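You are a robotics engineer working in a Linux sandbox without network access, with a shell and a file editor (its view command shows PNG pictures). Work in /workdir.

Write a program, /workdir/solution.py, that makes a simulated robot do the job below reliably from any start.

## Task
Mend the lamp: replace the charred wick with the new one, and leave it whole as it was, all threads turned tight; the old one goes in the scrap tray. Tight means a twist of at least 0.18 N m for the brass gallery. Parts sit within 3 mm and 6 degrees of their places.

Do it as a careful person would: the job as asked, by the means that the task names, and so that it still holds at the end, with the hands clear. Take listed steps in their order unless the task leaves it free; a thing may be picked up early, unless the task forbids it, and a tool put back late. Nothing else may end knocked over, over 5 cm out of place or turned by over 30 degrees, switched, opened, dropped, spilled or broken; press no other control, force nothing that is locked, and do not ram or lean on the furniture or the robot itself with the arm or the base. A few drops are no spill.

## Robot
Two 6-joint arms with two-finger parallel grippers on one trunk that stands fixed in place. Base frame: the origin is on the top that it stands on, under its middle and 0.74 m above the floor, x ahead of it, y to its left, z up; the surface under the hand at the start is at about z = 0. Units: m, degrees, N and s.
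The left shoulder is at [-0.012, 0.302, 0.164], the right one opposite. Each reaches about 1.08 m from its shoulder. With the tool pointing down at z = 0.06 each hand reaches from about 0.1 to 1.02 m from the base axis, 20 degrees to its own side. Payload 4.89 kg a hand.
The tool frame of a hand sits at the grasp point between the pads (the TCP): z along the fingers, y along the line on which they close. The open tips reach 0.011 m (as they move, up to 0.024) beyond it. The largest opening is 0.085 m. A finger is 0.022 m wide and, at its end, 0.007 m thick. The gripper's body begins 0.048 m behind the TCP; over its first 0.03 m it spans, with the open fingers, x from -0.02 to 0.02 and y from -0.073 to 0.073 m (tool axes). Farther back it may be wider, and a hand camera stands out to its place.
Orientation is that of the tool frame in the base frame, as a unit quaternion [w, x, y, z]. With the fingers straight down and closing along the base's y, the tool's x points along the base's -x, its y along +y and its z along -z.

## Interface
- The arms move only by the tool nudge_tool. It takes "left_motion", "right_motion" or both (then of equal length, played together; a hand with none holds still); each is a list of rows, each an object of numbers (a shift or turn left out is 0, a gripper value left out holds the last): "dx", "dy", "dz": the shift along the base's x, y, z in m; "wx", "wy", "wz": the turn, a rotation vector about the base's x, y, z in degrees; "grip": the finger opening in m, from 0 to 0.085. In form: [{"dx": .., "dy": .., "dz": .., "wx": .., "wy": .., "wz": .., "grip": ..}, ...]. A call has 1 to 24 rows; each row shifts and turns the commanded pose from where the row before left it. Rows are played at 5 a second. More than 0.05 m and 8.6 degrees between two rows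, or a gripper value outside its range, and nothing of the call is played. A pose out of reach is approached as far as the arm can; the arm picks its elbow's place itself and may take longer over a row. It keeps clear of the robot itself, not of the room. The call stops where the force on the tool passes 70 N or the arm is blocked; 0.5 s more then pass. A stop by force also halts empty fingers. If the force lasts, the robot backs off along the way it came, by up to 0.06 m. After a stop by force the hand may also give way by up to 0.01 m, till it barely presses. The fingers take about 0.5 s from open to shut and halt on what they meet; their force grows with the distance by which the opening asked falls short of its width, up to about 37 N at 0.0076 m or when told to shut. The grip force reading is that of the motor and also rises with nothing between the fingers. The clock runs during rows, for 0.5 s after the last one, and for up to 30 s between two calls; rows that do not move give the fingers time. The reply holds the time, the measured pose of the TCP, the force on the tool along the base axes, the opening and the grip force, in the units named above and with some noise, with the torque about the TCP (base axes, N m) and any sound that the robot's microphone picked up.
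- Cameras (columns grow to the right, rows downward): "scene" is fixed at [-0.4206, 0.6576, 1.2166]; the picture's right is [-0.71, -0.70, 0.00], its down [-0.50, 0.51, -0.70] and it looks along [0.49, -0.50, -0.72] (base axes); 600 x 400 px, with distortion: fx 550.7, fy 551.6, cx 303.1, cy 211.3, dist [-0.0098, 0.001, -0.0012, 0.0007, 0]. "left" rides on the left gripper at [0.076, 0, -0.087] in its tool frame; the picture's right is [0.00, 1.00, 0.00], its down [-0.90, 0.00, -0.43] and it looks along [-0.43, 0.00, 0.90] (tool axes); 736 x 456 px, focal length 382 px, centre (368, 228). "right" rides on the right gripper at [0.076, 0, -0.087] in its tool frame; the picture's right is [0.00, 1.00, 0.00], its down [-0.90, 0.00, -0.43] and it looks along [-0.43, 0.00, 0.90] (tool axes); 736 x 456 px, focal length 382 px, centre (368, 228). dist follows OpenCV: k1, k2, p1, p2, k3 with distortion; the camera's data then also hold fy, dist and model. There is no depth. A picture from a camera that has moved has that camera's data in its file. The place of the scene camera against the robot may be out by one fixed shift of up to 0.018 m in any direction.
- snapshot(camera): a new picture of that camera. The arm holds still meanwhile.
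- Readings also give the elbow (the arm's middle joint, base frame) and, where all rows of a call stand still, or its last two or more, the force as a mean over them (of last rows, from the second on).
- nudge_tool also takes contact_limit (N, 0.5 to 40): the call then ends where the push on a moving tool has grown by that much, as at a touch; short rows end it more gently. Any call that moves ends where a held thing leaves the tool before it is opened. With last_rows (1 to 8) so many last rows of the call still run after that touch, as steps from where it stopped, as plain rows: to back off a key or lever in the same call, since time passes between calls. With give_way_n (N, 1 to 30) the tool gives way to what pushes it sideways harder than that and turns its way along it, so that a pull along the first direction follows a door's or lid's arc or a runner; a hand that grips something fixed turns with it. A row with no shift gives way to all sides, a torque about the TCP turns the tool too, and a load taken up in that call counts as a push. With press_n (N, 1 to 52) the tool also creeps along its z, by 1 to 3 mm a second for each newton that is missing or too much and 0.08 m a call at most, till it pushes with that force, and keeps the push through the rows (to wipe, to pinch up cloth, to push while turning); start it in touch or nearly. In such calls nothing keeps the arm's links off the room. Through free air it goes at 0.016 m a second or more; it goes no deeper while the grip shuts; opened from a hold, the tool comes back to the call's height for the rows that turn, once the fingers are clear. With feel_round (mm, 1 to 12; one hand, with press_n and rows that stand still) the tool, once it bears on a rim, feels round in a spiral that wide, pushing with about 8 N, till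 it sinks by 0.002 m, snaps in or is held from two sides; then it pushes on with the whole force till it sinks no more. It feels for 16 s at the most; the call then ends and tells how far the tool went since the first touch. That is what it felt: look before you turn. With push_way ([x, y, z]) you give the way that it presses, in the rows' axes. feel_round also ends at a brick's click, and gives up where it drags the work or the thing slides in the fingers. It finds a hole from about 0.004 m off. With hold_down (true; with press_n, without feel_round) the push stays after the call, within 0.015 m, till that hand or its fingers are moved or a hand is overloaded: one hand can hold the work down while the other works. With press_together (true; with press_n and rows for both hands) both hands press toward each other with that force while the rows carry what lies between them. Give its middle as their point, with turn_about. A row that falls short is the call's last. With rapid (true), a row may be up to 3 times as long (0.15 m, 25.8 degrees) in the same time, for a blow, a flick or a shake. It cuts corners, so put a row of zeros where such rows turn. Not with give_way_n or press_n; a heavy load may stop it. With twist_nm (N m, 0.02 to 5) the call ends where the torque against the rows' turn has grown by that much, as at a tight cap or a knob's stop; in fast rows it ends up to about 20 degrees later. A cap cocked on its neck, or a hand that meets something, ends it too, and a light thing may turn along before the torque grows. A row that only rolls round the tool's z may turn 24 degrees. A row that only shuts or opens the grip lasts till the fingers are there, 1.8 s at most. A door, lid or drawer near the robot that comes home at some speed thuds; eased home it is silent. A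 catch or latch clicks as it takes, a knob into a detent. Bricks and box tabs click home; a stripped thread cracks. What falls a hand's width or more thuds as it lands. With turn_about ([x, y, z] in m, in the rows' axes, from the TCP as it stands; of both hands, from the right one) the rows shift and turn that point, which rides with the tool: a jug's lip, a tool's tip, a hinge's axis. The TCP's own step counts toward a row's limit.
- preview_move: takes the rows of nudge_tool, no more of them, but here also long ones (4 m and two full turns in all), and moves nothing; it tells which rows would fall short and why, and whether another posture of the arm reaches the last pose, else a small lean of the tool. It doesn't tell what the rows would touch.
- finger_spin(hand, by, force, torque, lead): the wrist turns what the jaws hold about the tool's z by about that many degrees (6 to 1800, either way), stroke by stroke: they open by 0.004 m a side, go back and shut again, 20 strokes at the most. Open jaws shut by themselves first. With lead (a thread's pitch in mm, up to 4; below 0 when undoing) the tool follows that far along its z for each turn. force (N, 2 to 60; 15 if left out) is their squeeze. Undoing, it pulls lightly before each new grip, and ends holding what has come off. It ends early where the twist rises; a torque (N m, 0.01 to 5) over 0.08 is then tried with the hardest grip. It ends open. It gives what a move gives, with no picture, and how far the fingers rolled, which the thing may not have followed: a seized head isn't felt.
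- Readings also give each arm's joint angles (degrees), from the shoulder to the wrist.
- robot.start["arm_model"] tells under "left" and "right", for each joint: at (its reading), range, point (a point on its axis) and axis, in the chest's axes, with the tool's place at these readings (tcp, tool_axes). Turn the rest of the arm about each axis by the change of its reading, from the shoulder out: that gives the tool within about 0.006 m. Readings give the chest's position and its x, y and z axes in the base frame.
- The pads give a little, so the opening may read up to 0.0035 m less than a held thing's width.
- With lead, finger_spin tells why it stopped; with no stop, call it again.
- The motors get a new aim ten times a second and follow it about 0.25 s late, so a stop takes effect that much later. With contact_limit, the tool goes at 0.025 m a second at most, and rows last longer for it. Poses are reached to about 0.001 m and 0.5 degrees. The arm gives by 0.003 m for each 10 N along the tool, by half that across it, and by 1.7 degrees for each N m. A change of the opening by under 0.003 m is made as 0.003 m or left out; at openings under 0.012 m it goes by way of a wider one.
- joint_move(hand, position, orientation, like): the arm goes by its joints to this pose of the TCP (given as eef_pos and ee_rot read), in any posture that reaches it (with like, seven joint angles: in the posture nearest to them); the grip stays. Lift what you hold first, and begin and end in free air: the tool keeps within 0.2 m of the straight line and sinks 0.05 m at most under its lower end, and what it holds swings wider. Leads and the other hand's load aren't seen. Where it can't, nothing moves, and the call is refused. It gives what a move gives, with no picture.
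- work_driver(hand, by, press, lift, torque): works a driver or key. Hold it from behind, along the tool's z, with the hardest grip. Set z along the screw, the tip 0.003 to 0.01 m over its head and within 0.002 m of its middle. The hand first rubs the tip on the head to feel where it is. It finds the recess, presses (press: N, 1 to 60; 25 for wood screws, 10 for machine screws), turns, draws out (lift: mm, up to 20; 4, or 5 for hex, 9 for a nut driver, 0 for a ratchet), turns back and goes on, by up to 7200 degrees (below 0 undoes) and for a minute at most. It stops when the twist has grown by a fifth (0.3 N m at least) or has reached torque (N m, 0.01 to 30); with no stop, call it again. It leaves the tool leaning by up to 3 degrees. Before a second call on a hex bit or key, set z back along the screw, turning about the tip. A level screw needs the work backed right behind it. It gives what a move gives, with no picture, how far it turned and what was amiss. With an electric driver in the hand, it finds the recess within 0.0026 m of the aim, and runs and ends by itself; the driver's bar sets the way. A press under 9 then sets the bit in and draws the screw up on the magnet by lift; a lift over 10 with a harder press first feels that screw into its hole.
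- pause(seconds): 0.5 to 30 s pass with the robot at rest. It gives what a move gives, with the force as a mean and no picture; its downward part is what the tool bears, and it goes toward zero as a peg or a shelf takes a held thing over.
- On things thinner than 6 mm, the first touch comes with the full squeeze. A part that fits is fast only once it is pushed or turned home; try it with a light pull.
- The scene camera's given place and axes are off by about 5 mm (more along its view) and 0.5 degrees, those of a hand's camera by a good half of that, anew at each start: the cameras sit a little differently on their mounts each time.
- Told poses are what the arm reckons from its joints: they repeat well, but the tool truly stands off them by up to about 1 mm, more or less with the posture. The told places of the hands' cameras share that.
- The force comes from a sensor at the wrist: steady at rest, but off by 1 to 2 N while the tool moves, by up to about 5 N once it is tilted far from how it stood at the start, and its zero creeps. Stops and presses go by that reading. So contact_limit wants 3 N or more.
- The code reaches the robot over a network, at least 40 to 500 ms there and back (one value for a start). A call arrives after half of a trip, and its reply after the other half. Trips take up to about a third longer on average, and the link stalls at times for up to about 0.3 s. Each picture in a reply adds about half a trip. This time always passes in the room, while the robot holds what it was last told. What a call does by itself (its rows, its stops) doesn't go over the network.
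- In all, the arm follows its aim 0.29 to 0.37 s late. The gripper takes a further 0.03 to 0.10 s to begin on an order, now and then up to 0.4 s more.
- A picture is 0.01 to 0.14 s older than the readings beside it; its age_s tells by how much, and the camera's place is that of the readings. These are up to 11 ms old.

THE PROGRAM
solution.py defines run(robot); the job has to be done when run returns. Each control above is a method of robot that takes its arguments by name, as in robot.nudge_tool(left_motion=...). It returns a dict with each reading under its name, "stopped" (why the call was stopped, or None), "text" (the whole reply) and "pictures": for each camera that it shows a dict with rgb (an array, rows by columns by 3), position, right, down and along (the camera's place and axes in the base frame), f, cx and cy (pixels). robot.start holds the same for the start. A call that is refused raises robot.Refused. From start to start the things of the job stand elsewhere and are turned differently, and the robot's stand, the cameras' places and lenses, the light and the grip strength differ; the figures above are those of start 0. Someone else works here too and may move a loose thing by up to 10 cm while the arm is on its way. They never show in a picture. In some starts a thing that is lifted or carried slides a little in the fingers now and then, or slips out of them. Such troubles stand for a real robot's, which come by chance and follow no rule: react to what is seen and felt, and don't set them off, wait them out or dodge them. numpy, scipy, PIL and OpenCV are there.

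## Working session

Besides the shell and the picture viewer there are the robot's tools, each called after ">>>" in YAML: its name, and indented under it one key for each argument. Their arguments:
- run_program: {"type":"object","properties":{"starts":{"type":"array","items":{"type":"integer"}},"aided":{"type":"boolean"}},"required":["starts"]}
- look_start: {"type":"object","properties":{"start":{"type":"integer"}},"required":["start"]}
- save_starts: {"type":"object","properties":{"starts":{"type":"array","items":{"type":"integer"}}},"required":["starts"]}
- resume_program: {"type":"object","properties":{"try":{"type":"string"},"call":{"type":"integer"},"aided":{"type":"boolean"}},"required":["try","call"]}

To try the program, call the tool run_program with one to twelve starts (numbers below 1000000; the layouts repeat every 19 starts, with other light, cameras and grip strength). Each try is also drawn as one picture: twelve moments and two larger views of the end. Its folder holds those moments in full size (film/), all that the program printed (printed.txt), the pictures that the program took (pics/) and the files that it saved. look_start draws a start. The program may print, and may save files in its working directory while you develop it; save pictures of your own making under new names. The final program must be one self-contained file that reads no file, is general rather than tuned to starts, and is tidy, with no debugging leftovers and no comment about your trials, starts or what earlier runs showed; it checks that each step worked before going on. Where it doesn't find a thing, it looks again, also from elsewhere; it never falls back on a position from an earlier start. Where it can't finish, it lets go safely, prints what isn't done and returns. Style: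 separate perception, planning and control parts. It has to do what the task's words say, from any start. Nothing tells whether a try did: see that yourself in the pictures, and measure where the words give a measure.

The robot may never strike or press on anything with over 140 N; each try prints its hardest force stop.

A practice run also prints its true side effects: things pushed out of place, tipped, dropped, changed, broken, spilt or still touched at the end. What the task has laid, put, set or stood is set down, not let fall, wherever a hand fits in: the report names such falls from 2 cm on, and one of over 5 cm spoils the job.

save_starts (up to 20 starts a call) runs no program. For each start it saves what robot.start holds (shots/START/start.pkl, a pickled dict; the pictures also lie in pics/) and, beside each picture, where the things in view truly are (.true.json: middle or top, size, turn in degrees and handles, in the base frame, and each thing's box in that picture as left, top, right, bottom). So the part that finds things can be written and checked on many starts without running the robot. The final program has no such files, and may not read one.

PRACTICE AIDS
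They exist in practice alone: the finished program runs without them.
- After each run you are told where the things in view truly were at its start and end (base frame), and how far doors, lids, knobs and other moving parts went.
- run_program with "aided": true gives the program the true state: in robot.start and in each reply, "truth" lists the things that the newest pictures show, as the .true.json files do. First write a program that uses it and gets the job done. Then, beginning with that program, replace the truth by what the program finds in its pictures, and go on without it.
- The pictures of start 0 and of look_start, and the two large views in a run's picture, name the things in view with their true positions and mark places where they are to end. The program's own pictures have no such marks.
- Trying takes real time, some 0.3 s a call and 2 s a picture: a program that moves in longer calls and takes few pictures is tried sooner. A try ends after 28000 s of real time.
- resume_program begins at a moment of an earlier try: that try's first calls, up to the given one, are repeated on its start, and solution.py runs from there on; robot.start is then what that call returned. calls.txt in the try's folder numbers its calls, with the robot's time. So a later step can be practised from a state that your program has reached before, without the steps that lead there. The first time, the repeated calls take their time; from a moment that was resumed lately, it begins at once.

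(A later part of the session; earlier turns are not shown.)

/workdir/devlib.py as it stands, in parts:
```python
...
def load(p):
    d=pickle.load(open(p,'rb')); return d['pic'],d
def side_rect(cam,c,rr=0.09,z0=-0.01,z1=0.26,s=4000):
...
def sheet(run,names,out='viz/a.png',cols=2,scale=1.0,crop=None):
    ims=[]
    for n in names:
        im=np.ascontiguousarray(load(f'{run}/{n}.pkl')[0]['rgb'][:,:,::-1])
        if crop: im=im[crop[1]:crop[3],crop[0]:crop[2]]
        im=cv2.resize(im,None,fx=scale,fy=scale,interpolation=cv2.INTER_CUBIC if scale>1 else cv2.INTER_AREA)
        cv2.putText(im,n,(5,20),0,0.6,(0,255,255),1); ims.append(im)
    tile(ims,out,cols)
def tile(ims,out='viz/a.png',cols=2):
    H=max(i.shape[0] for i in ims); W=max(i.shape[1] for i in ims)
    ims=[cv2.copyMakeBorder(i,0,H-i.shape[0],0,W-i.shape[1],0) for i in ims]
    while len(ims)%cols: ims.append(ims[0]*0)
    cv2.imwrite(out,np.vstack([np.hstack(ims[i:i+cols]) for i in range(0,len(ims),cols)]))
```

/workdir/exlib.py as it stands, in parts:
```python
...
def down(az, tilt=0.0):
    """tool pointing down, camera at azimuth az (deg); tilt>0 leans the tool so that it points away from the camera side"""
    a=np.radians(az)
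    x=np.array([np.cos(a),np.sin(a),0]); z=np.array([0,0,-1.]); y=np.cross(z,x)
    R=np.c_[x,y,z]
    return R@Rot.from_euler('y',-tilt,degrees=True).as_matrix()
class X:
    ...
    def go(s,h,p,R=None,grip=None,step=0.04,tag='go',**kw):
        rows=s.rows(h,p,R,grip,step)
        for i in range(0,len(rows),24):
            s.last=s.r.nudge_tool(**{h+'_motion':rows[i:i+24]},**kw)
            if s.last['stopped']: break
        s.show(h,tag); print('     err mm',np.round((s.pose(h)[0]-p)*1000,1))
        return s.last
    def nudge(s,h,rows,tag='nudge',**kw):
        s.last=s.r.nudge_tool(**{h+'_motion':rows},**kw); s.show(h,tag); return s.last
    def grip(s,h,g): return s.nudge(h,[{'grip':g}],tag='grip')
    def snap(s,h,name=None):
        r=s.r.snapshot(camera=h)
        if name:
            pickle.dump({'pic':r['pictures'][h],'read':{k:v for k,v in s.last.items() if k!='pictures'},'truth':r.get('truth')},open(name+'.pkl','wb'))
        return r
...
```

>>> resume_program:
  try: "runs/004_start11"
  call: 66
  aided: true

```text
start 11: the program ran to its end; ended at 250 s after 17 calls; force stops 0; side effects: oil gallery is still touched; picture: runs/005_start11/film.png
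truly, at the start (base frame, m): new wick middle [0.243, 0.173, 0.018], turned 95.0 degrees; glass chimney middle [0.15, 0.0, 0.178], turned -90.0 degrees; green shade middle [0.15, 0.0, 0.159], turned -90.0 degrees; scrap tray top [0.087, -0.211, 0.004], turned -125.0 degrees; leaflet middle [0.457, 0.213, 0.133], turned -102.0 degrees
truly, at the end (base frame, m): new wick middle [0.243, 0.173, 0.018], turned 95.0 degrees; glass chimney middle [0.42, -0.139, 0.068], turned -92.0 degrees; green shade middle [0.4, -0.32, 0.044], turned -90.0 degrees; brass gallery middle [0.151, 0.002, 0.118], turned 134.0 degrees; scrap tray top [0.087, -0.211, 0.004], turned -125.0 degrees; oil lamp font middle [0.151, 0.002, 0.065], turned 87.0 degrees; scrap tray middle [0.087, -0.211, 0.013], turned -125.0 degrees; leaflet middle [0.457, 0.213, 0.133], turned -102.0 degrees
5.2  []
spin t=139.0 [0.1497, -0.0002, 0.1231] F [-0.4, 0.0, -0.1] T [0.0, -0.06, -0.03] op 0.0668 0.1 q7 5.0  ['left_mean force', 'right_mean force', 'fingers rolled', 'strokes']
   >> left_mean force: [0.05, 0.06, 0.09]
   >> right_mean force: [-0.21, 0.12, -0.12]
   >> fingers rolled: -180.0
   >> strokes: 3
     [('gallery', [0.15, -0.001, 0.109], -30.0, 0, [0.088, 0.13]), ('mp font', [0.15, -0.001, 0.065], -90.0, 0, [0.0, 0.13])]
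spin t=161.8 [0.1491, -0.0007, 0.1244] F [0.0, 0.1, -0.5] T [0.01, 0.0, 0.0] op 0.0668 0.0 q7 5.7  ['left_mean force', 'right_mean force', 'fingers rolled', 'strokes']
   >> left_mean force: [0.06, 0.09, 0.15]
   >> right_mean force: [-0.14, 0.02, -0.22]
   >> fingers rolled: -180.0
   >> strokes: 3
     [('gallery', [0.15, -0.001, 0.11], 150.0, 0, [0.089, 0.131]), ('mp font', [0.15, -0.001, 0.065], -90.0, 0, [0.0, 0.13])]
spin t=186.0 [0.1495, -0.0009, 0.1259] F [-0.2, 0.1, -0.4] T [0.0, -0.04, 0.0] op 0.0676 0.1 q7 5.7  ['left_mean force', 'right_mean force', 'fingers rolled', 'strokes']
   >> left_mean force: [0.01, 0.05, 0.11]
   >> right_mean force: [-0.11, 0.17, -0.54]
   >> fingers rolled: -180.0
   >> strokes: 3
     [('gallery', [0.15, -0.001, 0.111], -28.0, 0, [0.09, 0.132]), ('mp font', [0.15, -0.001, 0.065], -90.0, 0, [0.0, 0.13])]
spin t=208.6 [0.1497, -0.0005, 0.1269] F [-0.1, 0.0, -0.5] T [0.01, 0.0, -0.01] op 0.0676 0.2 q7 6.1  ['left_mean force', 'right_mean force', 'fingers rolled', 'strokes']
   >> left_mean force: [0.06, 0.01, 0.14]
   >> right_mean force: [-0.11, 0.07, -0.41]
   >> fingers rolled: -180.0
   >> strokes: 3
     [('gallery', [0.15, -0.001, 0.112], 154.0, 0, [0.091, 0.133]), ('mp font', [0.15, -0.001, 0.065], -90.0, 0, [0.0, 0.13])]
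spin t=232.4 [0.1493, 0.0002, 0.1284] F [-0.3, -0.4, -0.3] T [0.05, -0.05, 0.0] op 0.0676 0.0 q7 6.4  ['left_mean force', 'right_mean force', 'fingers rolled', 'strokes']
   >> left_mean force: [0.11, 0.01, 0.11]
   >> right_mean force: [-0.18, -0.3, -0.16]
   >> fingers rolled: -180.0
   >> strokes: 3
     [('gallery', [0.15, 0.0, 0.113], -25.0, 0, [0.091, 0.134]), ('mp font', [0.15, 0.0, 0.065], -72.0, 0, [0.0, 0.13])]
spin t=249.4 [0.1507, 0.0023, 0.133] F [-0.2, 0.1, -1.3] T [-0.01, 0.0, 0.0] op 0.0532 45.2 q7 -153.2 it has come off its thread and is still held ['fingers rolled', 'strokes']
   >> fingers rolled: -161.0
   >> strokes: 3
     [('gallery', [0.151, 0.002, 0.118], 134.0, 1, [0.096, 0.139]), ('mp font', [0.151, 0.002, 0.065], 87.0, 0, [0.0, 0.13])]
```

```bash
cd /workdir; head -18 runs/005_start11/printed.txt | cut -c1-150; cat runs/005_start11/calls.txt | tail -18
cat > ex5.py <<'EOF'
def tg(r):
    print('    ',[(t['name'][-7:],t['centre'],t['yaw'],t['tilt'],t['foot_top_z']) for t in r['truth'] if t['name'] in('brass gallery','oil lamp font')])
def run(robot):
    x=X(robot)
    L=np.array([0.15,0.0,0]); h='right'; D=down(-45)
    x.nudge(h,[{'wz':-20}]*7)
    x.go(h,[0.15,-0.0005,0.127])
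    x.grip(h,0.0); tg(x.last)
    for i in range(9):
        x.nudge(h,[{'wz':8,'dz':0.002*8/360}]*4+[{}]*3); tg(x.last)
EOF
cat exlib.py ex5.py > solution.py
```

```text
grip t=97.4 [0.1502, 0.0, 0.1215] F [0.1, 0.1, 0.1] T [0.0, 0.0, 0.0] op 0.0648 0.0 q7 -115.1  ['left_mean force', 'right_mean force']
nudge t=100.1 [0.1503, 0.0001, 0.1218] F [0.3, -0.2, -0.1] T [0.05, 0.05, -0.02] op 0.0648 0.0 q7 85.1  []
grip t=101.9 [0.1497, -0.0004, 0.1222] F [0.0, -0.2, 0.3] T [0.0, 0.01, 0.0] op 0.0536 44.3 q7 85.0  ['left_mean force', 'right_mean force']
     [('gallery', [0.15, -0.001, 0.107], -51.0, 0, [0.086, 0.128]), ('mp font', [0.15, -0.001, 0.065], -90.0, 0, [0.0, 0.13])]
nudge t=104.1 [0.1497, -0.0003, 0.1224] F [0.4, 0.1, -0.4] T [0.02, 0.06, 0.02] op 0.0536 44.4 q7 44.9  ['left_mean force', 'right_mean force']
     [('gallery', [0.15, -0.001, 0.107], -10.0, 0, [0.086, 0.128]), ('mp font', [0.15, -0.001, 0.065], -90.0, 0, [0.0, 0.13])]
nudge t=106.3 [0.1496, -0.0002, 0.1226] F [-0.5, -0.4, 2.8] T [-0.03, -0.01, -0.05] op 0.0536 44.8 q7 4.7  ['left_mean force', 'right_mean force']
     [('gallery', [0.15, -0.001, 0.107], 30.0, 0, [0.086, 0.129]), ('mp font', [0.15, -0.001, 0.065], -90.0, 0, [0.0, 0.13])]
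nudge t=108.5 [0.1496, -0.0003, 0.1227] F [-0.1, -0.8, 2.9] T [0.01, 0.04, -0.02] op 0.0536 44.3 q7 -35.4  ['left_mean force', 'right_mean force']
     [('gallery', [0.15, -0.001, 0.108], 70.0, 0, [0.086, 0.129]), ('mp font', [0.15, -0.001, 0.065], -90.0, 0, [0.0, 0.13])]
nudge t=110.6 [0.1496, -0.0004, 0.1229] F [-3.4, -0.3, 2.9] T [0.01, -0.02, -0.05] op 0.0536 44.5 q7 -75.5  ['left_mean force', 'right_mean force']
     [('gallery', [0.15, -0.001, 0.108], 110.0, 0, [0.087, 0.129]), ('mp font', [0.15, -0.001, 0.065], -90.0, 0, [0.0, 0.13])]
nudge t=112.8 [0.1496, -0.0005, 0.1231] F [-3.4, -0.1, 2.7] T [-0.01, -0.02, -0.01] op 0.0536 44.7 q7 -115.6  ['left_mean force', 'right_mean force']
     [('gallery', [0.15, -0.001, 0.108], 150.0, 0, [0.087, 0.129]), ('mp font', [0.15, -0.001, 0.065], -90.0, 0, [0.0, 0.13])]
grip t=114.4 [0.1495, -0.0005, 0.1231] F [0.1, -0.3, -0.4] T [0.05, 0.02, 0.02] op 0.0656 0.1 q7 -115.7  ['left_mean force', 'right_mean force']
nudge t=116.4 [0.1501, -0.0005, 0.1219] F [0.1, 0.1, 0.0] T [-0.03, -0.03, 0.03] op 0.0656 0.0 q7 5.2  []
spin t=139.0 [0.1497, -0.0002, 0.1231] F [-0.4, 0.0, -0.1] T [0.0, -0.06, -0.03] op 0.0668 0.1 q7 5.0  ['left_mean force', 'right_mean force', 'finger
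   >> left_mean force: [0.05, 0.06, 0.09]
66 96.2 s nudge_tool
67 97.4 s nudge_tool
68 100.1 s nudge_tool
69 101.9 s nudge_tool
70 104.1 s nudge_tool
71 106.3 s nudge_tool
72 108.5 s nudge_tool
73 110.6 s nudge_tool
74 112.8 s nudge_tool
75 114.4 s nudge_tool
76 116.4 s nudge_tool
77 139.0 s finger_spin
78 161.8 s finger_spin
79 186.0 s finger_spin
80 208.6 s finger_spin
81 232.4 s finger_spin
82 249.4 s finger_spin
83 249.6 s snapshot
```

>>> resume_program:
  try: "runs/005_start11"
  call: 80
  aided: true

```text
start 11: the program ran to its end; ended at 233 s after 12 calls; force stops 0; side effects: oil gallery is still touched; picture: runs/006_start11/film.png
truly, at the start (base frame, m): new wick middle [0.243, 0.173, 0.018], turned 95.0 degrees; glass chimney middle [0.15, 0.0, 0.178], turned -90.0 degrees; green shade middle [0.15, 0.0, 0.159], turned -90.0 degrees; scrap tray top [0.087, -0.211, 0.004], turned -125.0 degrees; leaflet middle [0.457, 0.213, 0.133], turned -102.0 degrees
truly, at the end (base frame, m): new wick middle [0.243, 0.173, 0.018], turned 95.0 degrees; glass chimney middle [0.42, -0.139, 0.068], turned -92.0 degrees; green shade middle [0.4, -0.32, 0.044], turned -90.0 degrees; brass gallery middle [0.15, -0.001, 0.113], turned 81.0 degrees; scrap tray top [0.087, -0.211, 0.004], turned -125.0 degrees; oil lamp font middle [0.15, -0.001, 0.065], turned -90.0 degrees; scrap tray middle [0.087, -0.211, 0.013], turned -125.0 degrees; leaflet middle [0.457, 0.213, 0.133], turned -102.0 degrees
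, 0.065], -90.0, 0, [0.0, 0.13])]
nudge t=215.7 [0.1498, -0.0007, 0.1276] F [0.7, -0.8, 2.9] T [0.01, 0.01, -0.05] op 0.0536 44.7 q7 113.3  ['left_mean force', 'right_mean force']
     [('gallery', [0.15, -0.001, 0.112], -175.0, 0, [0.091, 0.133]), ('mp font', [0.15, -0.001, 0.065], -90.0, 0, [0.0, 0.13])]
nudge t=217.9 [0.1495, -0.0007, 0.1277] F [-0.1, -0.2, 3.2] T [-0.04, 0.02, -0.04] op 0.0536 44.6 q7 81.7  ['left_mean force', 'right_mean force']
     [('gallery', [0.15, -0.001, 0.112], -143.0, 0, [0.091, 0.134]), ('mp font', [0.15, -0.001, 0.065], -90.0, 0, [0.0, 0.13])]
nudge t=220.1 [0.1493, -0.0008, 0.1279] F [-0.2, -1.1, 2.8] T [-0.03, 0.01, -0.06] op 0.0536 44.9 q7 49.9  ['left_mean force', 'right_mean force']
     [('gallery', [0.15, -0.001, 0.113], -110.0, 0, [0.091, 0.134]), ('mp font', [0.15, -0.001, 0.065], -90.0, 0, [0.0, 0.13])]
nudge t=222.2 [0.1493, -0.0006, 0.128] F [-0.3, -0.7, 2.4] T [0.02, 0.03, -0.04] op 0.0536 45.1 q7 18.1  ['left_mean force', 'right_mean force']
     [('gallery', [0.15, -0.001, 0.113], -78.0, 0, [0.091, 0.134]), ('mp font', [0.15, -0.001, 0.065], -90.0, 0, [0.0, 0.13])]
nudge t=224.4 [0.1494, -0.0008, 0.128] F [-0.5, -1.0, 2.2] T [-0.01, -0.02, 0.0] op 0.0536 45.0 q7 -13.9  ['left_mean force', 'right_mean force']
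     [('gallery', [0.15, -0.001, 0.113], -47.0, 0, [0.091, 0.134]), ('mp font', [0.15, -0.001, 0.065], -90.0, 0, [0.0, 0.13])]
nudge t=226.6 [0.1495, -0.0009, 0.1281] F [-0.6, -3.5, 3.2] T [-0.04, 0.04, -0.02] op 0.0536 44.3 q7 -46.4  ['left_mean force', 'right_mean force']
     [('gallery', [0.15, -0.001, 0.113], -14.0, 0, [0.091, 0.134]), ('mp font', [0.15, -0.001, 0.065], -90.0, 0, [0.0, 0.13])]
nudge t=228.8 [0.1496, -0.0009, 0.1281] F [-0.1, -4.2, 3.4] T [-0.02, -0.01, -0.03] op 0.0536 44.6 q7 -78.6  ['left_mean force', 'right_mean force']
     [('gallery', [0.15, -0.001, 0.113], 17.0, 0, [0.091, 0.134]), ('mp font', [0.15, -0.001, 0.065], -90.0, 0, [0.0, 0.13])]
nudge t=230.9 [0.1497, -0.0009, 0.1281] F [0.0, -3.8, 3.2] T [-0.11, 0.05, -0.03] op 0.0536 44.6 q7 -110.9  ['left_mean force', 'right_mean force']
     [('gallery', [0.15, -0.001, 0.113], 49.0, 0, [0.091, 0.134]), ('mp font', [0.15, -0.001, 0.065], -90.0, 0, [0.0, 0.13])]
nudge t=233.1 [0.1499, -0.0009, 0.128] F [-0.7, -2.6, 3.1] T [-0.05, -0.04, 0.0] op 0.0536 44.2 q7 -143.5  ['left_mean force', 'right_mean force']
     [('gallery', [0.15, -0.001, 0.113], 81.0, 0, [0.091, 0.134]), ('mp font', [0.15, -0.001, 0.065], -90.0, 0, [0.0, 0.13])]
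```

```bash
cd /workdir; cat > ex6.py <<'EOF'
def tg(r):
    print('    ',[(t['name'][-7:],t['centre'],t['yaw'],t['tilt'],t['foot_top_z']) for t in r['truth'] if t['name'] in('brass gallery','oil lamp font','charred wick')])
def run(robot):
    x=X(robot)
    L=np.array([0.15,-0.001,0]); h='right'; D=down(-45)
    for i in range(5):
        x.nudge(h,[{'dz':0.001}]*2+[{}]*3); tg(x.last)
    x.nudge(h,[{'dz':0.005}]*10+[{}]*3); tg(x.last)
    x.go(h,L+[0,0,0.2],D); x.snap(h,'gal_up')
    x.go(h,[0.30,-0.08,0.2],D)
    x.go(h,[0.30,-0.08,0.05],D)
    x.go(h,[0.30,-0.08,0.03],D,contact_limit=3,step=0.002); tg(x.last)
    x.grip(h,0.075)
    x.go(h,[0.30,-0.08,0.12],D); tg(x.snap(h,'gal_parked'))
    x.go(h,[0.30,-0.08,0.2],D)
    x.go(h,L+[0,0,0.2],D); tg(x.snap(h,'wick_top'))
    x.go(h,L+[0,0,0.15],D); x.snap(h,'wick_top2')
    x.go(h,L+[0.05,-0.05,0.18],down(-45,35)); x.snap(h,'wick_side')
    x.go(h,L+[0,0,0.17],D,grip=0.045)
    x.go(h,L+[0,0,0.128],D,contact_limit=5)
    x.grip(h,0.0); tg(x.snap(h,'wick_grip'))
    for i in range(4):
        x.nudge(h,[{'dz':0.002}]*2+[{}]*3); tg(x.last)
    x.nudge(h,[{'dz':0.005}]*10+[{}]*3); tg(x.last)
    x.snap(h,'wick_up')
    T=np.array([0.087,-0.211,0])
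    x.go(h,T+[0,0,0.2],D); x.snap(h,'tray_top')
    x.go(h,T+[0,0,0.06],D)
    x.go(h,T+[0,0,0.035],D,contact_limit=3,step=0.002); tg(x.last)
    x.grip(h,0.04)
    x.go(h,T+[0,0,0.2],D); tg(x.snap(h,'tray_wick'))
    x.go(h,L+[0,0,0.2],D,grip=0.085); x.snap(h,'tube_top')
    x.go(h,L+[0,0,0.15],D); x.snap(h,'tube_top2')
    x.go(h,L+[0.05,-0.05,0.18],down(-45,35)); x.snap(h,'tube_side')
    x.go(h,L+[0,0,0.2],D)
EOF
cat exlib.py ex6.py > solution.py
```

```text
(no output)
```

>>> resume_program:
  try: "runs/006_start11"
  call: 92
  aided: true

```text
start 11: the program ran to its end; ended at 298 s after 45 calls; force stops 0; side effects: none; picture: runs/007_start11/film.png
truly, at the start (base frame, m): new wick middle [0.243, 0.173, 0.018], turned 95.0 degrees; glass chimney middle [0.15, 0.0, 0.178], turned -90.0 degrees; green shade middle [0.15, 0.0, 0.159], turned -90.0 degrees; scrap tray top [0.087, -0.211, 0.004], turned -125.0 degrees; leaflet middle [0.457, 0.213, 0.133], turned -102.0 degrees
truly, at the end (base frame, m): new wick middle [0.243, 0.173, 0.018], turned 95.0 degrees; glass chimney middle [0.42, -0.139, 0.068], turned -92.0 degrees; green shade middle [0.4, -0.32, 0.044], turned -90.0 degrees; brass gallery middle [0.3, -0.08, 0.021], turned 14.0 degrees; charred wick middle [0.087, -0.211, 0.022], turned -90.0 degrees; scrap tray top [0.087, -0.211, 0.004], turned -125.0 degrees; oil lamp font middle [0.15, -0.001, 0.065], turned -90.0 degrees; scrap tray middle [0.087, -0.211, 0.013], turned -125.0 degrees; leaflet middle [0.457, 0.213, 0.133], turned -102.0 degrees
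-90.0, 0, [0.093, 0.129]), ('mp font', [0.15, -0.001, 0.065], -90.0, 0, [0.0, 0.13])]
nudge t=275.1 [0.1499, -0.0021, 0.1404] F [-0.2, -0.1, -1.1] T [0.0, -0.04, -0.03] op 0.0232 44.8 q7 -75.5  ['left_mean force', 'right_mean force']
     [('gallery', [0.3, -0.08, 0.021], 14.0, 0, [0.0, 0.043]), ('ed wick', [0.149, -0.002, 0.115], -90.0, 0, [0.097, 0.133]), ('mp font', [0.15, -0.001, 0.065], -90.0, 0, [0.0, 0.13])]
nudge t=276.9 [0.1502, -0.002, 0.1441] F [-0.1, 0.0, -1.0] T [0.02, 0.0, -0.01] op 0.0232 45.1 q7 -75.5  ['left_mean force', 'right_mean force']
     [('gallery', [0.3, -0.08, 0.021], 14.0, 0, [0.0, 0.043]), ('ed wick', [0.149, -0.002, 0.119], -90.0, 0, [0.101, 0.137]), ('mp font', [0.15, -0.001, 0.065], -90.0, 0, [0.0, 0.13])]
nudge t=280.2 [0.1502, -0.0021, 0.1939] F [0.1, -0.1, -1.3] T [0.02, 0.03, -0.02] op 0.0232 45.3 q7 -75.5  ['left_mean force', 'right_mean force']
     [('gallery', [0.3, -0.08, 0.021], 14.0, 0, [0.0, 0.043]), ('ed wick', [0.15, -0.001, 0.169], -90.0, 0, [0.151, 0.187]), ('mp font', [0.15, -0.001, 0.065], -90.0, 0, [0.0, 0.13])]
go t=282.4 [0.0872, -0.2104, 0.2] F [-0.1, 0.3, -0.9] T [-0.04, -0.02, -0.01] op 0.0232 44.9 q7 -91.9  []
go t=284.2 [0.0869, -0.2109, 0.0649] F [-0.1, 0.0, -0.3] T [0.0, 0.0, 0.0] op 0.0232 44.4 q7 -91.4  ['right hand out of reach, approached as far as the arm can']
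go t=288.0 [0.0868, -0.211, 0.0647] F [-0.2, 0.1, -0.4] T [-0.01, -0.01, 0.01] op 0.0232 44.5 q7 -91.4  []
     [('gallery', [0.3, -0.08, 0.021], 14.0, 0, [0.0, 0.043]), ('ed wick', [0.086, -0.211, 0.04], -90.0, 0, [0.021, 0.058]), ('mp font', [0.15, -0.001, 0.065], -90.0, 0, [0.0, 0.13])]
grip t=289.2 [0.0869, -0.211, 0.0647] F [-0.2, -0.1, -0.1] T [0.02, -0.01, 0.0] op 0.0404 0.1 q7 -91.4  ['left_mean force', 'right_mean force']
go t=290.8 [0.0865, -0.2112, 0.1993] F [-0.1, 0.0, -1.5] T [0.0, -0.03, -0.02] op 0.0404 0.0 q7 -91.5  []
     [('gallery', [0.3, -0.08, 0.021], 14.0, 0, [0.0, 0.043]), ('ed wick', [0.087, -0.211, 0.022], -90.0, 0, [0.004, 0.04]), ('mp font', [0.15, -0.001, 0.065], -90.0, 0, [0.0, 0.13])]
go t=293.0 [0.1499, -0.0005, 0.2001] F [-0.3, -0.5, -0.7] T [0.07, -0.02, 0.01] op 0.0852 0.0 q7 -75.4  []
go t=294.4 [0.1503, -0.0018, 0.1504] F [-0.4, 0.0, 0.0] T [0.01, -0.05, 0.03] op 0.0852 0.1 q7 -75.4  []
go t=296.4 [0.1999, -0.0503, 0.1794] F [-1.8, 1.8, -2.9] T [-0.06, -0.08, -0.01] op 0.0852 0.0 q7 -111.8  []
go t=298.4 [0.1501, -0.0005, 0.1998] F [0.2, -0.2, -1.0] T [0.03, 0.03, -0.02] op 0.0852 0.0 q7 -75.0  []
```

```bash
cd /workdir; head -32 runs/007_start11/printed.txt | cut -c1-130; python3 -c "
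from devlib import *
r='runs/007_start11'
sheet(r,['gal_up','gal_parked','wick_top','wick_up','tray_wick','tube_top'],cols=3,crop=(128,10,608,410))
a=side_rect(load(r+'/wick_side.pkl')[0],[0.15,-0.001],rr=0.035,z0=0.065,z1=0.14,s=10000); b=side_rect(load(r+'/tube_side.pkl')[0],[0.15,-0.001],rr=0.035,z0=0.065,z1=0.14,s=10000)
tile([a,b],'viz/b.png')
print(load(r+'/tray_top.pkl')[1]['read']['right_joint angles'])
"
```

```text
nudge t=234.9 [0.1496, -0.0009, 0.1284] F [2.5, -0.4, -1.9] T [-0.06, -0.06, 0.01] op 0.0536 44.7 q7 -143.3  ['left_mean force', '
     [('gallery', [0.149, -0.001, 0.113], 81.0, 0, [0.092, 0.134]), ('ed wick', [0.15, -0.001, 0.103], -90.0, 0, [0.085, 0.121]), 
nudge t=236.7 [0.1495, -0.0008, 0.1298] F [1.0, -2.1, -2.0] T [-0.11, -0.04, -0.02] op 0.0536 44.4 q7 -143.3  ['left_mean force', 
     [('gallery', [0.15, -0.001, 0.114], 81.0, 0, [0.093, 0.136]), ('ed wick', [0.15, -0.001, 0.103], -90.0, 0, [0.085, 0.121]), (
nudge t=238.4 [0.1497, -0.0009, 0.1328] F [0.1, 0.2, -1.5] T [-0.02, 0.0, -0.01] op 0.0536 44.1 q7 -143.4  ['left_mean force', 'ri
     [('gallery', [0.15, -0.001, 0.117], 81.0, 0, [0.096, 0.139]), ('ed wick', [0.15, -0.001, 0.103], -90.0, 0, [0.085, 0.121]), (
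nudge t=240.2 [0.1498, -0.0008, 0.1344] F [-0.3, 0.1, -1.6] T [-0.04, -0.04, 0.01] op 0.0536 44.7 q7 -143.4  ['left_mean force', '
     [('gallery', [0.15, -0.001, 0.119], 81.0, 0, [0.098, 0.14]), ('ed wick', [0.15, -0.001, 0.103], -90.0, 0, [0.085, 0.121]), ('
nudge t=242.0 [0.1498, -0.0009, 0.1362] F [-0.3, 0.0, -1.8] T [-0.01, -0.05, 0.02] op 0.0536 44.4 q7 -143.4  ['left_mean force', '
     [('gallery', [0.15, -0.001, 0.121], 81.0, 0, [0.1, 0.142]), ('ed wick', [0.15, -0.001, 0.103], -90.0, 0, [0.085, 0.121]), ('m
nudge t=245.4 [0.1495, -0.0007, 0.1865] F [-0.4, 0.1, -2.0] T [0.01, -0.04, -0.02] op 0.0536 44.0 q7 -143.4  ['left_mean force', '
     [('gallery', [0.149, -0.001, 0.171], 81.0, 0, [0.15, 0.193]), ('ed wick', [0.15, -0.001, 0.103], -90.0, 0, [0.085, 0.121]), (
go t=248.0 [0.1503, -0.0001, 0.2007] F [-0.2, 0.4, -1.7] T [-0.04, -0.03, 0.0] op 0.0536 43.9 q7 -75.8  []
go t=250.0 [0.3003, -0.0803, 0.1999] F [-0.3, -0.1, -1.0] T [0.02, -0.02, 0.02] op 0.0536 45.4 q7 -99.1  []
go t=251.5 [0.2993, -0.0802, 0.0495] F [0.1, 0.2, -1.0] T [-0.02, 0.01, 0.01] op 0.0536 44.4 q7 -99.0  []
go t=253.9 [0.3001, -0.0799, 0.0371] F [-0.4, 0.0, 0.3] T [0.0, -0.07, 0.01] op 0.0536 44.4 q7 -99.0 stopped in row 9 (right hand)
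     [('gallery', [0.3, -0.08, 0.022], 14.0, 1, [0.0, 0.044]), ('ed wick', [0.15, -0.001, 0.103], -90.0, 0, [0.085, 0.121]), ('mp 
grip t=255.1 [0.3001, -0.0799, 0.0371] F [-0.6, 0.1, 0.2] T [-0.02, -0.07, 0.01] op 0.0748 0.0 q7 -99.0  ['left_mean force', 'righ
go t=256.5 [0.3, -0.0801, 0.12] F [0.0, 0.1, -0.8] T [0.0, 0.0, -0.03] op 0.0748 0.0 q7 -99.0  []
     [('gallery', [0.3, -0.08, 0.021], 14.0, 0, [0.0, 0.043]), ('mp font', [0.15, -0.001, 0.065], -90.0, 0, [0.0, 0.13])]
go t=258.1 [0.2997, -0.0801, 0.2] F [0.1, 0.1, -1.1] T [-0.01, 0.03, 0.0] op 0.0748 0.0 q7 -99.0  []
go t=259.9 [0.1504, -0.0013, 0.1995] F [0.4, 0.3, -0.3] T [-0.04, 0.08, 0.01] op 0.0748 0.1 q7 -75.2  []
     [('gallery', [0.3, -0.08, 0.021], 14.0, 0, [0.0, 0.043]), ('ed wick', [0.15, -0.001, 0.103], -90.0, 0, [0.085, 0.121]), ('mp 
go t=261.3 [0.1497, -0.0008, 0.1506] F [-0.1, 0.3, -0.1] T [-0.03, -0.02, 0.0] op 0.0748 0.0 q7 -75.3  []
go t=263.3 [0.201, -0.0508, 0.1807] F [-1.5, 2.1, -2.5] T [-0.1, -0.08, 0.02] op 0.0748 0.0 q7 -112.1  []
go t=265.3 [0.1494, -0.0, 0.1693] F [0.6, -0.1, -0.3] T [0.01, 0.09, 0.02] op 0.0448 0.1 q7 -75.2  []
go t=267.7 [0.1501, -0.0022, 0.1281] F [-0.2, 0.4, 0.0] T [-0.03, -0.04, 0.0] op 0.0448 0.0 q7 -75.5  []
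grip t=269.5 [0.1501, -0.0022, 0.1281] F [-0.3, 0.2, -0.4] T [0.01, -0.05, 0.01] op 0.0232 44.7 q7 -75.5  ['left_mean force', 'rig
     [('gallery', [0.3, -0.08, 0.021], 14.0, 0, [0.0, 0.043]), ('ed wick', [0.149, -0.002, 0.103], -90.0, 0, [0.085, 0.121]), ('mp
nudge t=271.5 [0.1501, -0.0022, 0.1317] F [-0.3, 0.1, -0.9] T [0.01, -0.03, 0.01] op 0.0232 44.5 q7 -75.5  ['left_mean force', 'ri
     [('gallery', [0.3, -0.08, 0.021], 14.0, 0, [0.0, 0.043]), ('ed wick', [0.149, -0.001, 0.107], -90.0, 0, [0.089, 0.125]), ('mp
nudge t=273.3 [0.1502, -0.0021, 0.1358] F [-0.2, 0.3, -1.1] T [-0.03, -0.03, -0.02] op 0.0232 45.6 q7 -75.5  ['left_mean force', '
[43.1, -50.7, 0.0, 139.4, 88.7, 89.9, -91.9]
```

View /workdir/viz/a.png

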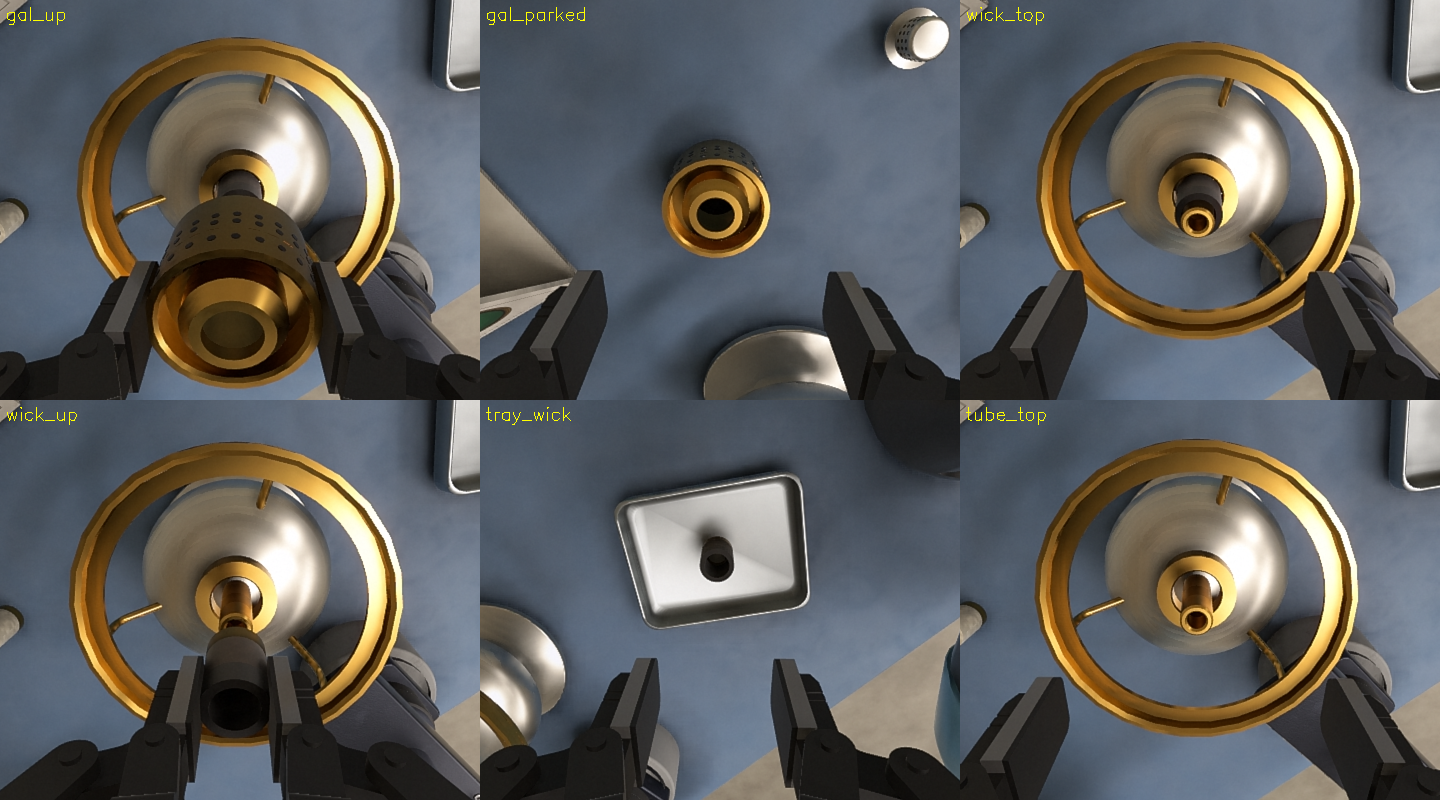

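View /workdir/viz/b.png

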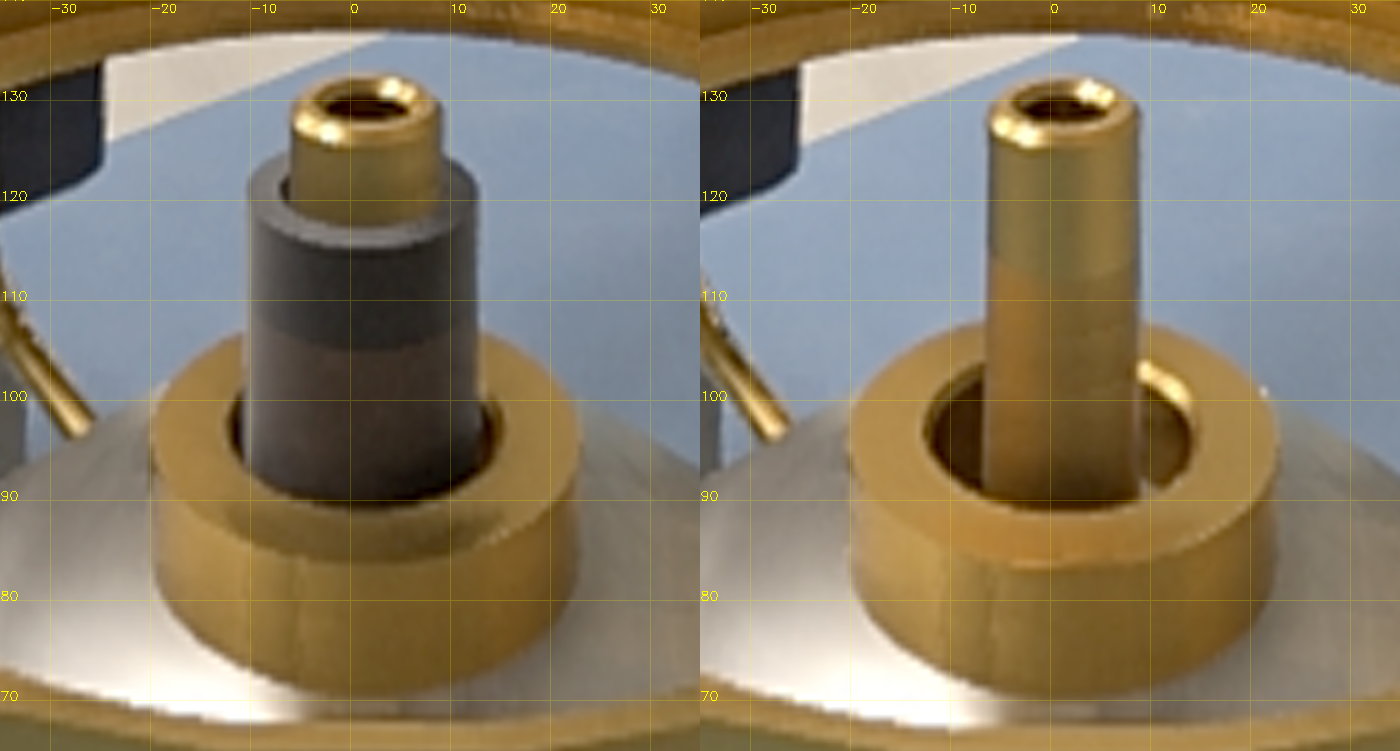

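```bash
cd /workdir; tail -3 runs/007_start11/calls.txt; cat > ex7.py <<'EOF'
def tg(r,names=('brass gallery','oil lamp font','new wick')):
    print('    ',[(t['name'][-4:],t['centre'][:2],t['yaw'],t['tilt'],t['foot_top_z'][0]) for t in r['truth'] if t['name'] in names])
def run(robot):
    x=X(robot)
    L=np.array([0.15,-0.001,0]); h='right'; D=down(-90)
    W=np.array([0.243,0.173,0])
    x.go(h,W+[0,0,0.2],D,grip=0.05); x.snap(h,'nw_top')
    x.go(h,W+[0,0,0.10],D); x.snap(h,'nw_top2')
    x.go(h,W+[0,0,0.043],D,contact_limit=5)
    x.grip(h,0.0)
    x.go(h,W+[0,0,0.2],D); x.snap(h,'nw_up')
    D=down(-45)
    x.go(h,L+[0,0,0.2],D)
    x.go(h,L+[0,0,0.18],D); tg(x.snap(h,'nw_over'))
    x.go(h,L+[0,0,0.12],D,contact_limit=4,step=0.003); tg(x.last)
    x.grip(h,0.045); 
    x.go(h,L+[0,0,0.2],D); tg(x.snap(h,'nw_in'))
    G=np.array([0.30,-0.08,0])
    x.go(h,G+[0,0,0.2],D,grip=0.075)
    x.go(h,G+[0,0,0.06],D)
    x.go(h,G+[0,0,0.037],D,contact_limit=5)
    x.grip(h,0.0)
    x.go(h,G+[0,0,0.2],D)
    x.go(h,L+[0,0,0.2],D)
    x.nudge(h,[{'wz':20}]*4)
    x.go(h,L+[0,0,0.175]); tg(x.snap(h,'g_over'))
    x.go(h,L+[0,0,0.12],contact_limit=4,step=0.003); tg(x.last)
    x.nudge(h,[{}]*3); tg(x.last)
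    for i in range(3):
        x.nudge(h,[{'wz':-8}]*12+[{}]*3,press_n=5); tg(x.last)
EOF
cat exlib.py ex7.py > solution.py
```

```text
135 296.4 s nudge_tool
136 296.5 s snapshot
137 298.4 s nudge_tool
```

>>> resume_program:
  try: "runs/007_start11"
  call: 137
  aided: true

```text
start 11: the program ran to its end; ended at 346 s after 29 calls; force stops 0; side effects: oil gallery is still touched; picture: runs/008_start11/film.png
truly, at the start (base frame, m): new wick middle [0.243, 0.173, 0.018], turned 95.0 degrees; glass chimney middle [0.15, 0.0, 0.178], turned -90.0 degrees; green shade middle [0.15, 0.0, 0.159], turned -90.0 degrees; scrap tray top [0.087, -0.211, 0.004], turned -125.0 degrees; leaflet middle [0.457, 0.213, 0.133], turned -102.0 degrees
truly, at the end (base frame, m): new wick middle [0.15, 0.001, 0.103], turned 145.0 degrees; glass chimney middle [0.42, -0.139, 0.068], turned -92.0 degrees; green shade middle [0.4, -0.32, 0.044], turned -90.0 degrees; brass gallery middle [0.15, 0.0, 0.111], turned 163.0 degrees; charred wick middle [0.087, -0.211, 0.022], turned -90.0 degrees; scrap tray top [0.087, -0.211, 0.004], turned -125.0 degrees; oil lamp font middle [0.15, 0.0, 0.065], turned -93.0 degrees; scrap tray middle [0.087, -0.211, 0.013], turned -125.0 degrees; leaflet middle [0.457, 0.213, 0.133], turned -102.0 degrees
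5, 0.2, -0.6] T [-0.05, -0.06, 0.0] op 0.0748 0.0 q7 -99.1  []
go t=319.0 [0.2991, -0.0797, 0.0593] F [0.0, 0.0, -0.2] T [0.01, 0.02, 0.02] op 0.0748 0.1 q7 -98.9  []
go t=320.7 [0.3002, -0.0804, 0.0377] F [-0.1, -0.2, -0.3] T [0.05, 0.0, 0.0] op 0.0748 0.0 q7 -99.1  []
grip t=322.7 [0.3002, -0.0804, 0.0378] F [-0.1, -0.3, -0.3] T [0.05, 0.01, 0.02] op 0.0536 44.8 q7 -99.1  ['left_mean force', 'right_mean force']
go t=324.4 [0.3001, -0.08, 0.1996] F [0.1, 0.0, -2.2] T [0.01, 0.05, 0.01] op 0.0536 44.1 q7 -98.9  []
go t=326.2 [0.1501, -0.0013, 0.2001] F [0.1, -0.6, -1.5] T [0.1, 0.01, -0.01] op 0.0536 45.0 q7 -75.4  []
nudge t=327.8 [0.1504, -0.0013, 0.1996] F [0.0, -0.5, -1.8] T [0.1, 0.01, 0.0] op 0.0536 44.8 q7 -155.3  []
go t=328.8 [0.1495, -0.0011, 0.1757] F [-0.2, 0.1, -1.3] T [-0.02, -0.03, 0.02] op 0.0532 43.5 q7 -155.6  []
     [('wick', [0.15, -0.001], 148.0, 0, 0.085), ('lery', [0.149, -0.002], 91.0, 1, 0.137), ('font', [0.15, -0.001], -90.0, 0, 0.0)]
go t=333.2 [0.1503, -0.0007, 0.1294] F [1.5, -0.9, -3.7] T [0.19, 0.07, 0.03] op 0.0532 43.7 q7 -155.9 stopped in row 18 (right hand): the force on the tool changed by as much as was asked; the commanded pose now lies on the row's line, as far along as the tool got ['stopped in row 18 (right hand)']
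     [('wick', [0.15, -0.001], 148.0, 0, 0.085), ('lery', [0.15, -0.001], 91.0, 0, 0.091), ('font', [0.15, -0.001], -90.0, 0, 0.0)]
nudge t=334.6 [0.1501, -0.0004, 0.1301] F [-0.2, -0.2, -1.5] T [0.01, 0.0, 0.0] op 0.0532 44.1 q7 -155.7  ['left_mean force', 'right_mean force']
     [('wick', [0.15, -0.001], 148.0, 0, 0.085), ('lery', [0.15, -0.001], 91.0, 0, 0.092), ('font', [0.15, -0.001], -90.0, 0, 0.0)]
nudge t=338.4 [0.1491, -0.0006, 0.1291] F [-3.9, -0.9, 4.9] T [0.0, -0.07, 0.03] op 0.0532 43.5 q7 -59.7  ['left_mean force', 'right_mean force']
     [('wick', [0.149, 0.0], 146.0, 0, 0.085), ('lery', [0.149, 0.0], -5.0, 0, 0.091), ('font', [0.149, 0.0], -92.0, 0, 0.0)]
nudge t=342.1 [0.1486, -0.0002, 0.1285] F [-3.8, -0.4, 2.4] T [-0.08, 0.0, 0.05] op 0.0532 44.0 q7 36.5  ['left_mean force', 'right_mean force']
     [('wick', [0.149, 0.0], 146.0, 0, 0.085), ('lery', [0.149, 0.0], -101.0, 0, 0.09), ('font', [0.149, 0.0], -92.0, 0, 0.0)]
nudge t=345.9 [0.1491, 0.0008, 0.1279] F [-3.0, 4.8, 4.1] T [0.04, 0.01, 0.06] op 0.0532 44.1 q7 132.3  ['left_mean force', 'right_mean force']
     [('wick', [0.15, 0.001], 145.0, 0, 0.085), ('lery', [0.15, 0.0], 163.0, 0, 0.09), ('font', [0.15, 0.0], -93.0, 0, 0.0)]
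```

```bash
cd /workdir; head -14 runs/008_start11/printed.txt | cut -c1-130;  cat > ex8.py <<'EOF'
def tg(r,names=('brass gallery','oil lamp font')):
    print('    ',[(t['name'][-4:],t['centre'][:2],t['yaw'],t['tilt'],t['foot_top_z'][0]) for t in r['truth'] if t['name'] in names])
def run(robot):
    x=X(robot); h='right'
    for k in range(2):
        x.grip(h,0.065)
        x.nudge(h,[{'wz':20}]*15)
        x.grip(h,0.0)
        x.nudge(h,[{'wz':-20}]*15+[{}]*3,press_n=12,twist_nm=0.15); tg(x.last)
    x.grip(h,0.065)
    x.nudge(h,[{'wz':20}]*15)
    x.grip(h,0.0)
    x.nudge(h,[{'wz':-20}]*6+[{}]*3,press_n=20,twist_nm=0.15); tg(x.last)
    for k in range(14):
        x.nudge(h,[{'wz':-4}]*2+[{}]*3,press_n=20); tg(x.last)
EOF
cat exlib.py ex8.py > solution.py
```

```text
go t=300.4 [0.2429, 0.1725, 0.2] F [-0.6, -0.3, -0.9] T [0.04, -0.09, -0.01] op 0.0504 0.0 q7 -29.7  []
go t=302.1 [0.243, 0.1736, 0.0999] F [-0.2, 0.3, -0.5] T [0.0, -0.03, 0.0] op 0.0504 0.0 q7 -29.6  []
go t=305.3 [0.2429, 0.1731, 0.0432] F [-0.1, -0.1, -0.2] T [0.03, -0.02, 0.0] op 0.0504 0.0 q7 -29.7  []
grip t=306.5 [0.243, 0.173, 0.0432] F [0.0, -0.1, -0.2] T [0.04, 0.02, -0.01] op 0.024 44.7 q7 -29.6  ['left_mean force', 'right_m
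go t=308.1 [0.2429, 0.1728, 0.2004] F [0.1, 0.0, -1.4] T [0.01, 0.02, -0.01] op 0.024 44.8 q7 -29.6  []
go t=310.3 [0.1495, -0.0015, 0.1988] F [0.5, 0.4, -1.1] T [-0.06, 0.08, -0.01] op 0.024 44.5 q7 -75.5  []
go t=311.3 [0.1503, -0.001, 0.1807] F [0.3, -0.4, -0.6] T [0.04, 0.03, 0.0] op 0.024 44.7 q7 -75.4  []
     [('wick', [0.15, -0.001], 140.0, 0, 0.138), ('lery', [0.3, -0.08], 14.0, 0, 0.0), ('font', [0.15, -0.001], -90.0, 0, 0.0)]
go t=313.3 [0.1505, -0.0005, 0.1709] F [0.1, 0.1, -0.8] T [-0.03, 0.05, 0.02] op 0.024 44.2 q7 -75.4 stopped in row 6 (right hand)
     [('wick', [0.15, 0.0], 140.0, 0, 0.128), ('lery', [0.3, -0.08], 14.0, 0, 0.0), ('font', [0.15, -0.001], -90.0, 0, 0.0)]
grip t=314.4 [0.1505, -0.0005, 0.1709] F [-0.1, -0.2, -0.7] T [0.02, 0.02, 0.02] op 0.0448 0.2 q7 -75.4  ['left_mean force', 'righ
go t=315.4 [0.1503, -0.0009, 0.2] F [-0.1, -0.1, -0.9] T [0.01, 0.01, -0.02] op 0.0448 0.1 q7 -75.2  []
     [('wick', [0.15, -0.001], 148.0, 0, 0.085), ('lery', [0.3, -0.08], 14.0, 0, 0.0), ('font', [0.15, -0.001], -90.0, 0, 0.0)]
go t=317.4 [0.2999, -0.0799, 0.2003] F [-0.5, 0.2, -0.6] T [-0.05, -0.06, 0.0] op 0.0748 0.0 q7 -99.1  []
```

>>> resume_program:
  try: "runs/008_start11"
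  call: 166
  aided: true

```text
start 11: the program ran to its end; ended at 405 s after 26 calls; force stops 0; side effects: oil font is still touched; oil gallery is still touched; picture: runs/009_start11/film.png
truly, at the start (base frame, m): new wick middle [0.243, 0.173, 0.018], turned 95.0 degrees; glass chimney middle [0.15, 0.0, 0.178], turned -90.0 degrees; green shade middle [0.15, 0.0, 0.159], turned -90.0 degrees; scrap tray top [0.087, -0.211, 0.004], turned -125.0 degrees; leaflet middle [0.457, 0.213, 0.133], turned -102.0 degrees
truly, at the end (base frame, m): new wick middle [0.145, -0.001, 0.103], turned 127.0 degrees; glass chimney middle [0.42, -0.139, 0.068], turned -92.0 degrees; green shade middle [0.4, -0.32, 0.044], turned -90.0 degrees; brass gallery middle [0.145, -0.001, 0.107], turned 72.0 degrees; charred wick middle [0.087, -0.211, 0.022], turned -90.0 degrees; scrap tray top [0.087, -0.211, 0.004], turned -125.0 degrees; oil lamp font middle [0.145, -0.001, 0.065], turned -111.0 degrees; scrap tray middle [0.087, -0.211, 0.013], turned -125.0 degrees; leaflet middle [0.457, 0.213, 0.133], turned -102.0 degrees
3.0, -6.0, 17.9] T [-0.11, 0.09, 0.05] op 0.0532 43.0 q7 -15.8  ['left_mean force', 'right_mean force']
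     [('lery', [0.15, 0.0], 130.0, 0, 0.086), ('font', [0.15, 0.0], -92.0, 0, 0.0)]
nudge t=389.4 [0.1494, -0.0009, 0.1101] F [-7.0, -5.9, 20.7] T [-0.16, 0.05, 0.07] op 0.0532 42.5 q7 -7.9  ['left_mean force', 'right_mean force']
     [('lery', [0.15, 0.0], 122.0, 0, 0.086), ('font', [0.15, 0.0], -92.0, 0, 0.0)]
nudge t=391.2 [0.1494, -0.0008, 0.11] F [-6.5, -5.4, 18.3] T [-0.07, 0.05, 0.12] op 0.0532 42.1 q7 0.0  ['left_mean force', 'right_mean force']
     [('lery', [0.15, 0.0], 114.0, 0, 0.086), ('font', [0.15, 0.0], -92.0, 0, 0.0)]
nudge t=392.9 [0.1493, -0.0008, 0.11] F [-6.2, -5.6, 18.1] T [-0.08, 0.07, 0.22] op 0.0532 42.7 q7 8.0  ['left_mean force', 'right_mean force']
     [('lery', [0.15, 0.0], 106.0, 0, 0.085), ('font', [0.15, 0.0], -92.0, 0, 0.0)]
nudge t=394.7 [0.1492, -0.0008, 0.1099] F [-6.8, -5.8, 21.0] T [-0.18, 0.04, 0.31] op 0.0532 42.7 q7 16.0  ['left_mean force', 'right_mean force']
     [('lery', [0.15, 0.0], 98.0, 0, 0.085), ('font', [0.15, 0.0], -92.0, 0, 0.0)]
nudge t=396.5 [0.1493, -0.0003, 0.1096] F [-6.5, -6.4, 21.5] T [-0.1, 0.04, 0.6] op 0.0532 43.1 q7 23.4  ['left_mean force', 'right_mean force']
     [('lery', [0.15, 0.0], 91.0, 0, 0.085), ('font', [0.15, 0.0], -93.0, 0, 0.0)]
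nudge t=398.2 [0.1505, 0.0009, 0.1061] F [-2.6, -3.1, 19.8] T [-0.09, 0.07, 0.34] op 0.0536 44.2 q7 31.7  ['left_mean force', 'right_mean force']
     [('lery', [0.15, 0.0], 88.0, 0, 0.085), ('font', [0.15, 0.0], -96.0, 0, 0.0)]
nudge t=400.0 [0.1513, 0.0002, 0.1054] F [0.6, -3.1, 17.5] T [-0.18, 0.07, 0.85] op 0.054 44.9 q7 39.0  ['left_mean force', 'right_mean force']
     [('lery', [0.15, 0.0], 84.0, 0, 0.085), ('font', [0.15, 0.0], -100.0, 0, 0.0)]
nudge t=401.8 [0.1517, -0.0002, 0.1054] F [2.6, -7.1, 20.6] T [-0.12, 0.1, 0.71] op 0.054 45.0 q7 47.1  ['left_mean force', 'right_mean force']
     [('lery', [0.149, -0.001], 79.0, 0, 0.085), ('font', [0.149, -0.001], -104.0, 0, 0.0)]
nudge t=403.6 [0.1516, -0.001, 0.1054] F [3.7, -8.4, 20.4] T [-0.08, 0.15, 0.53] op 0.0536 44.1 q7 55.3  ['left_mean force', 'right_mean force']
     [('lery', [0.147, -0.001], 76.0, 0, 0.085), ('font', [0.147, -0.001], -108.0, 0, 0.0)]
nudge t=405.4 [0.1513, -0.0015, 0.1057] F [3.7, -12.0, 21.3] T [0.0, 0.23, 0.48] op 0.0528 41.8 q7 63.5  ['left_mean force', 'right_mean force']
     [('lery', [0.145, -0.001], 72.0, 0, 0.085), ('font', [0.145, -0.001], -111.0, 0, 0.0)]
```

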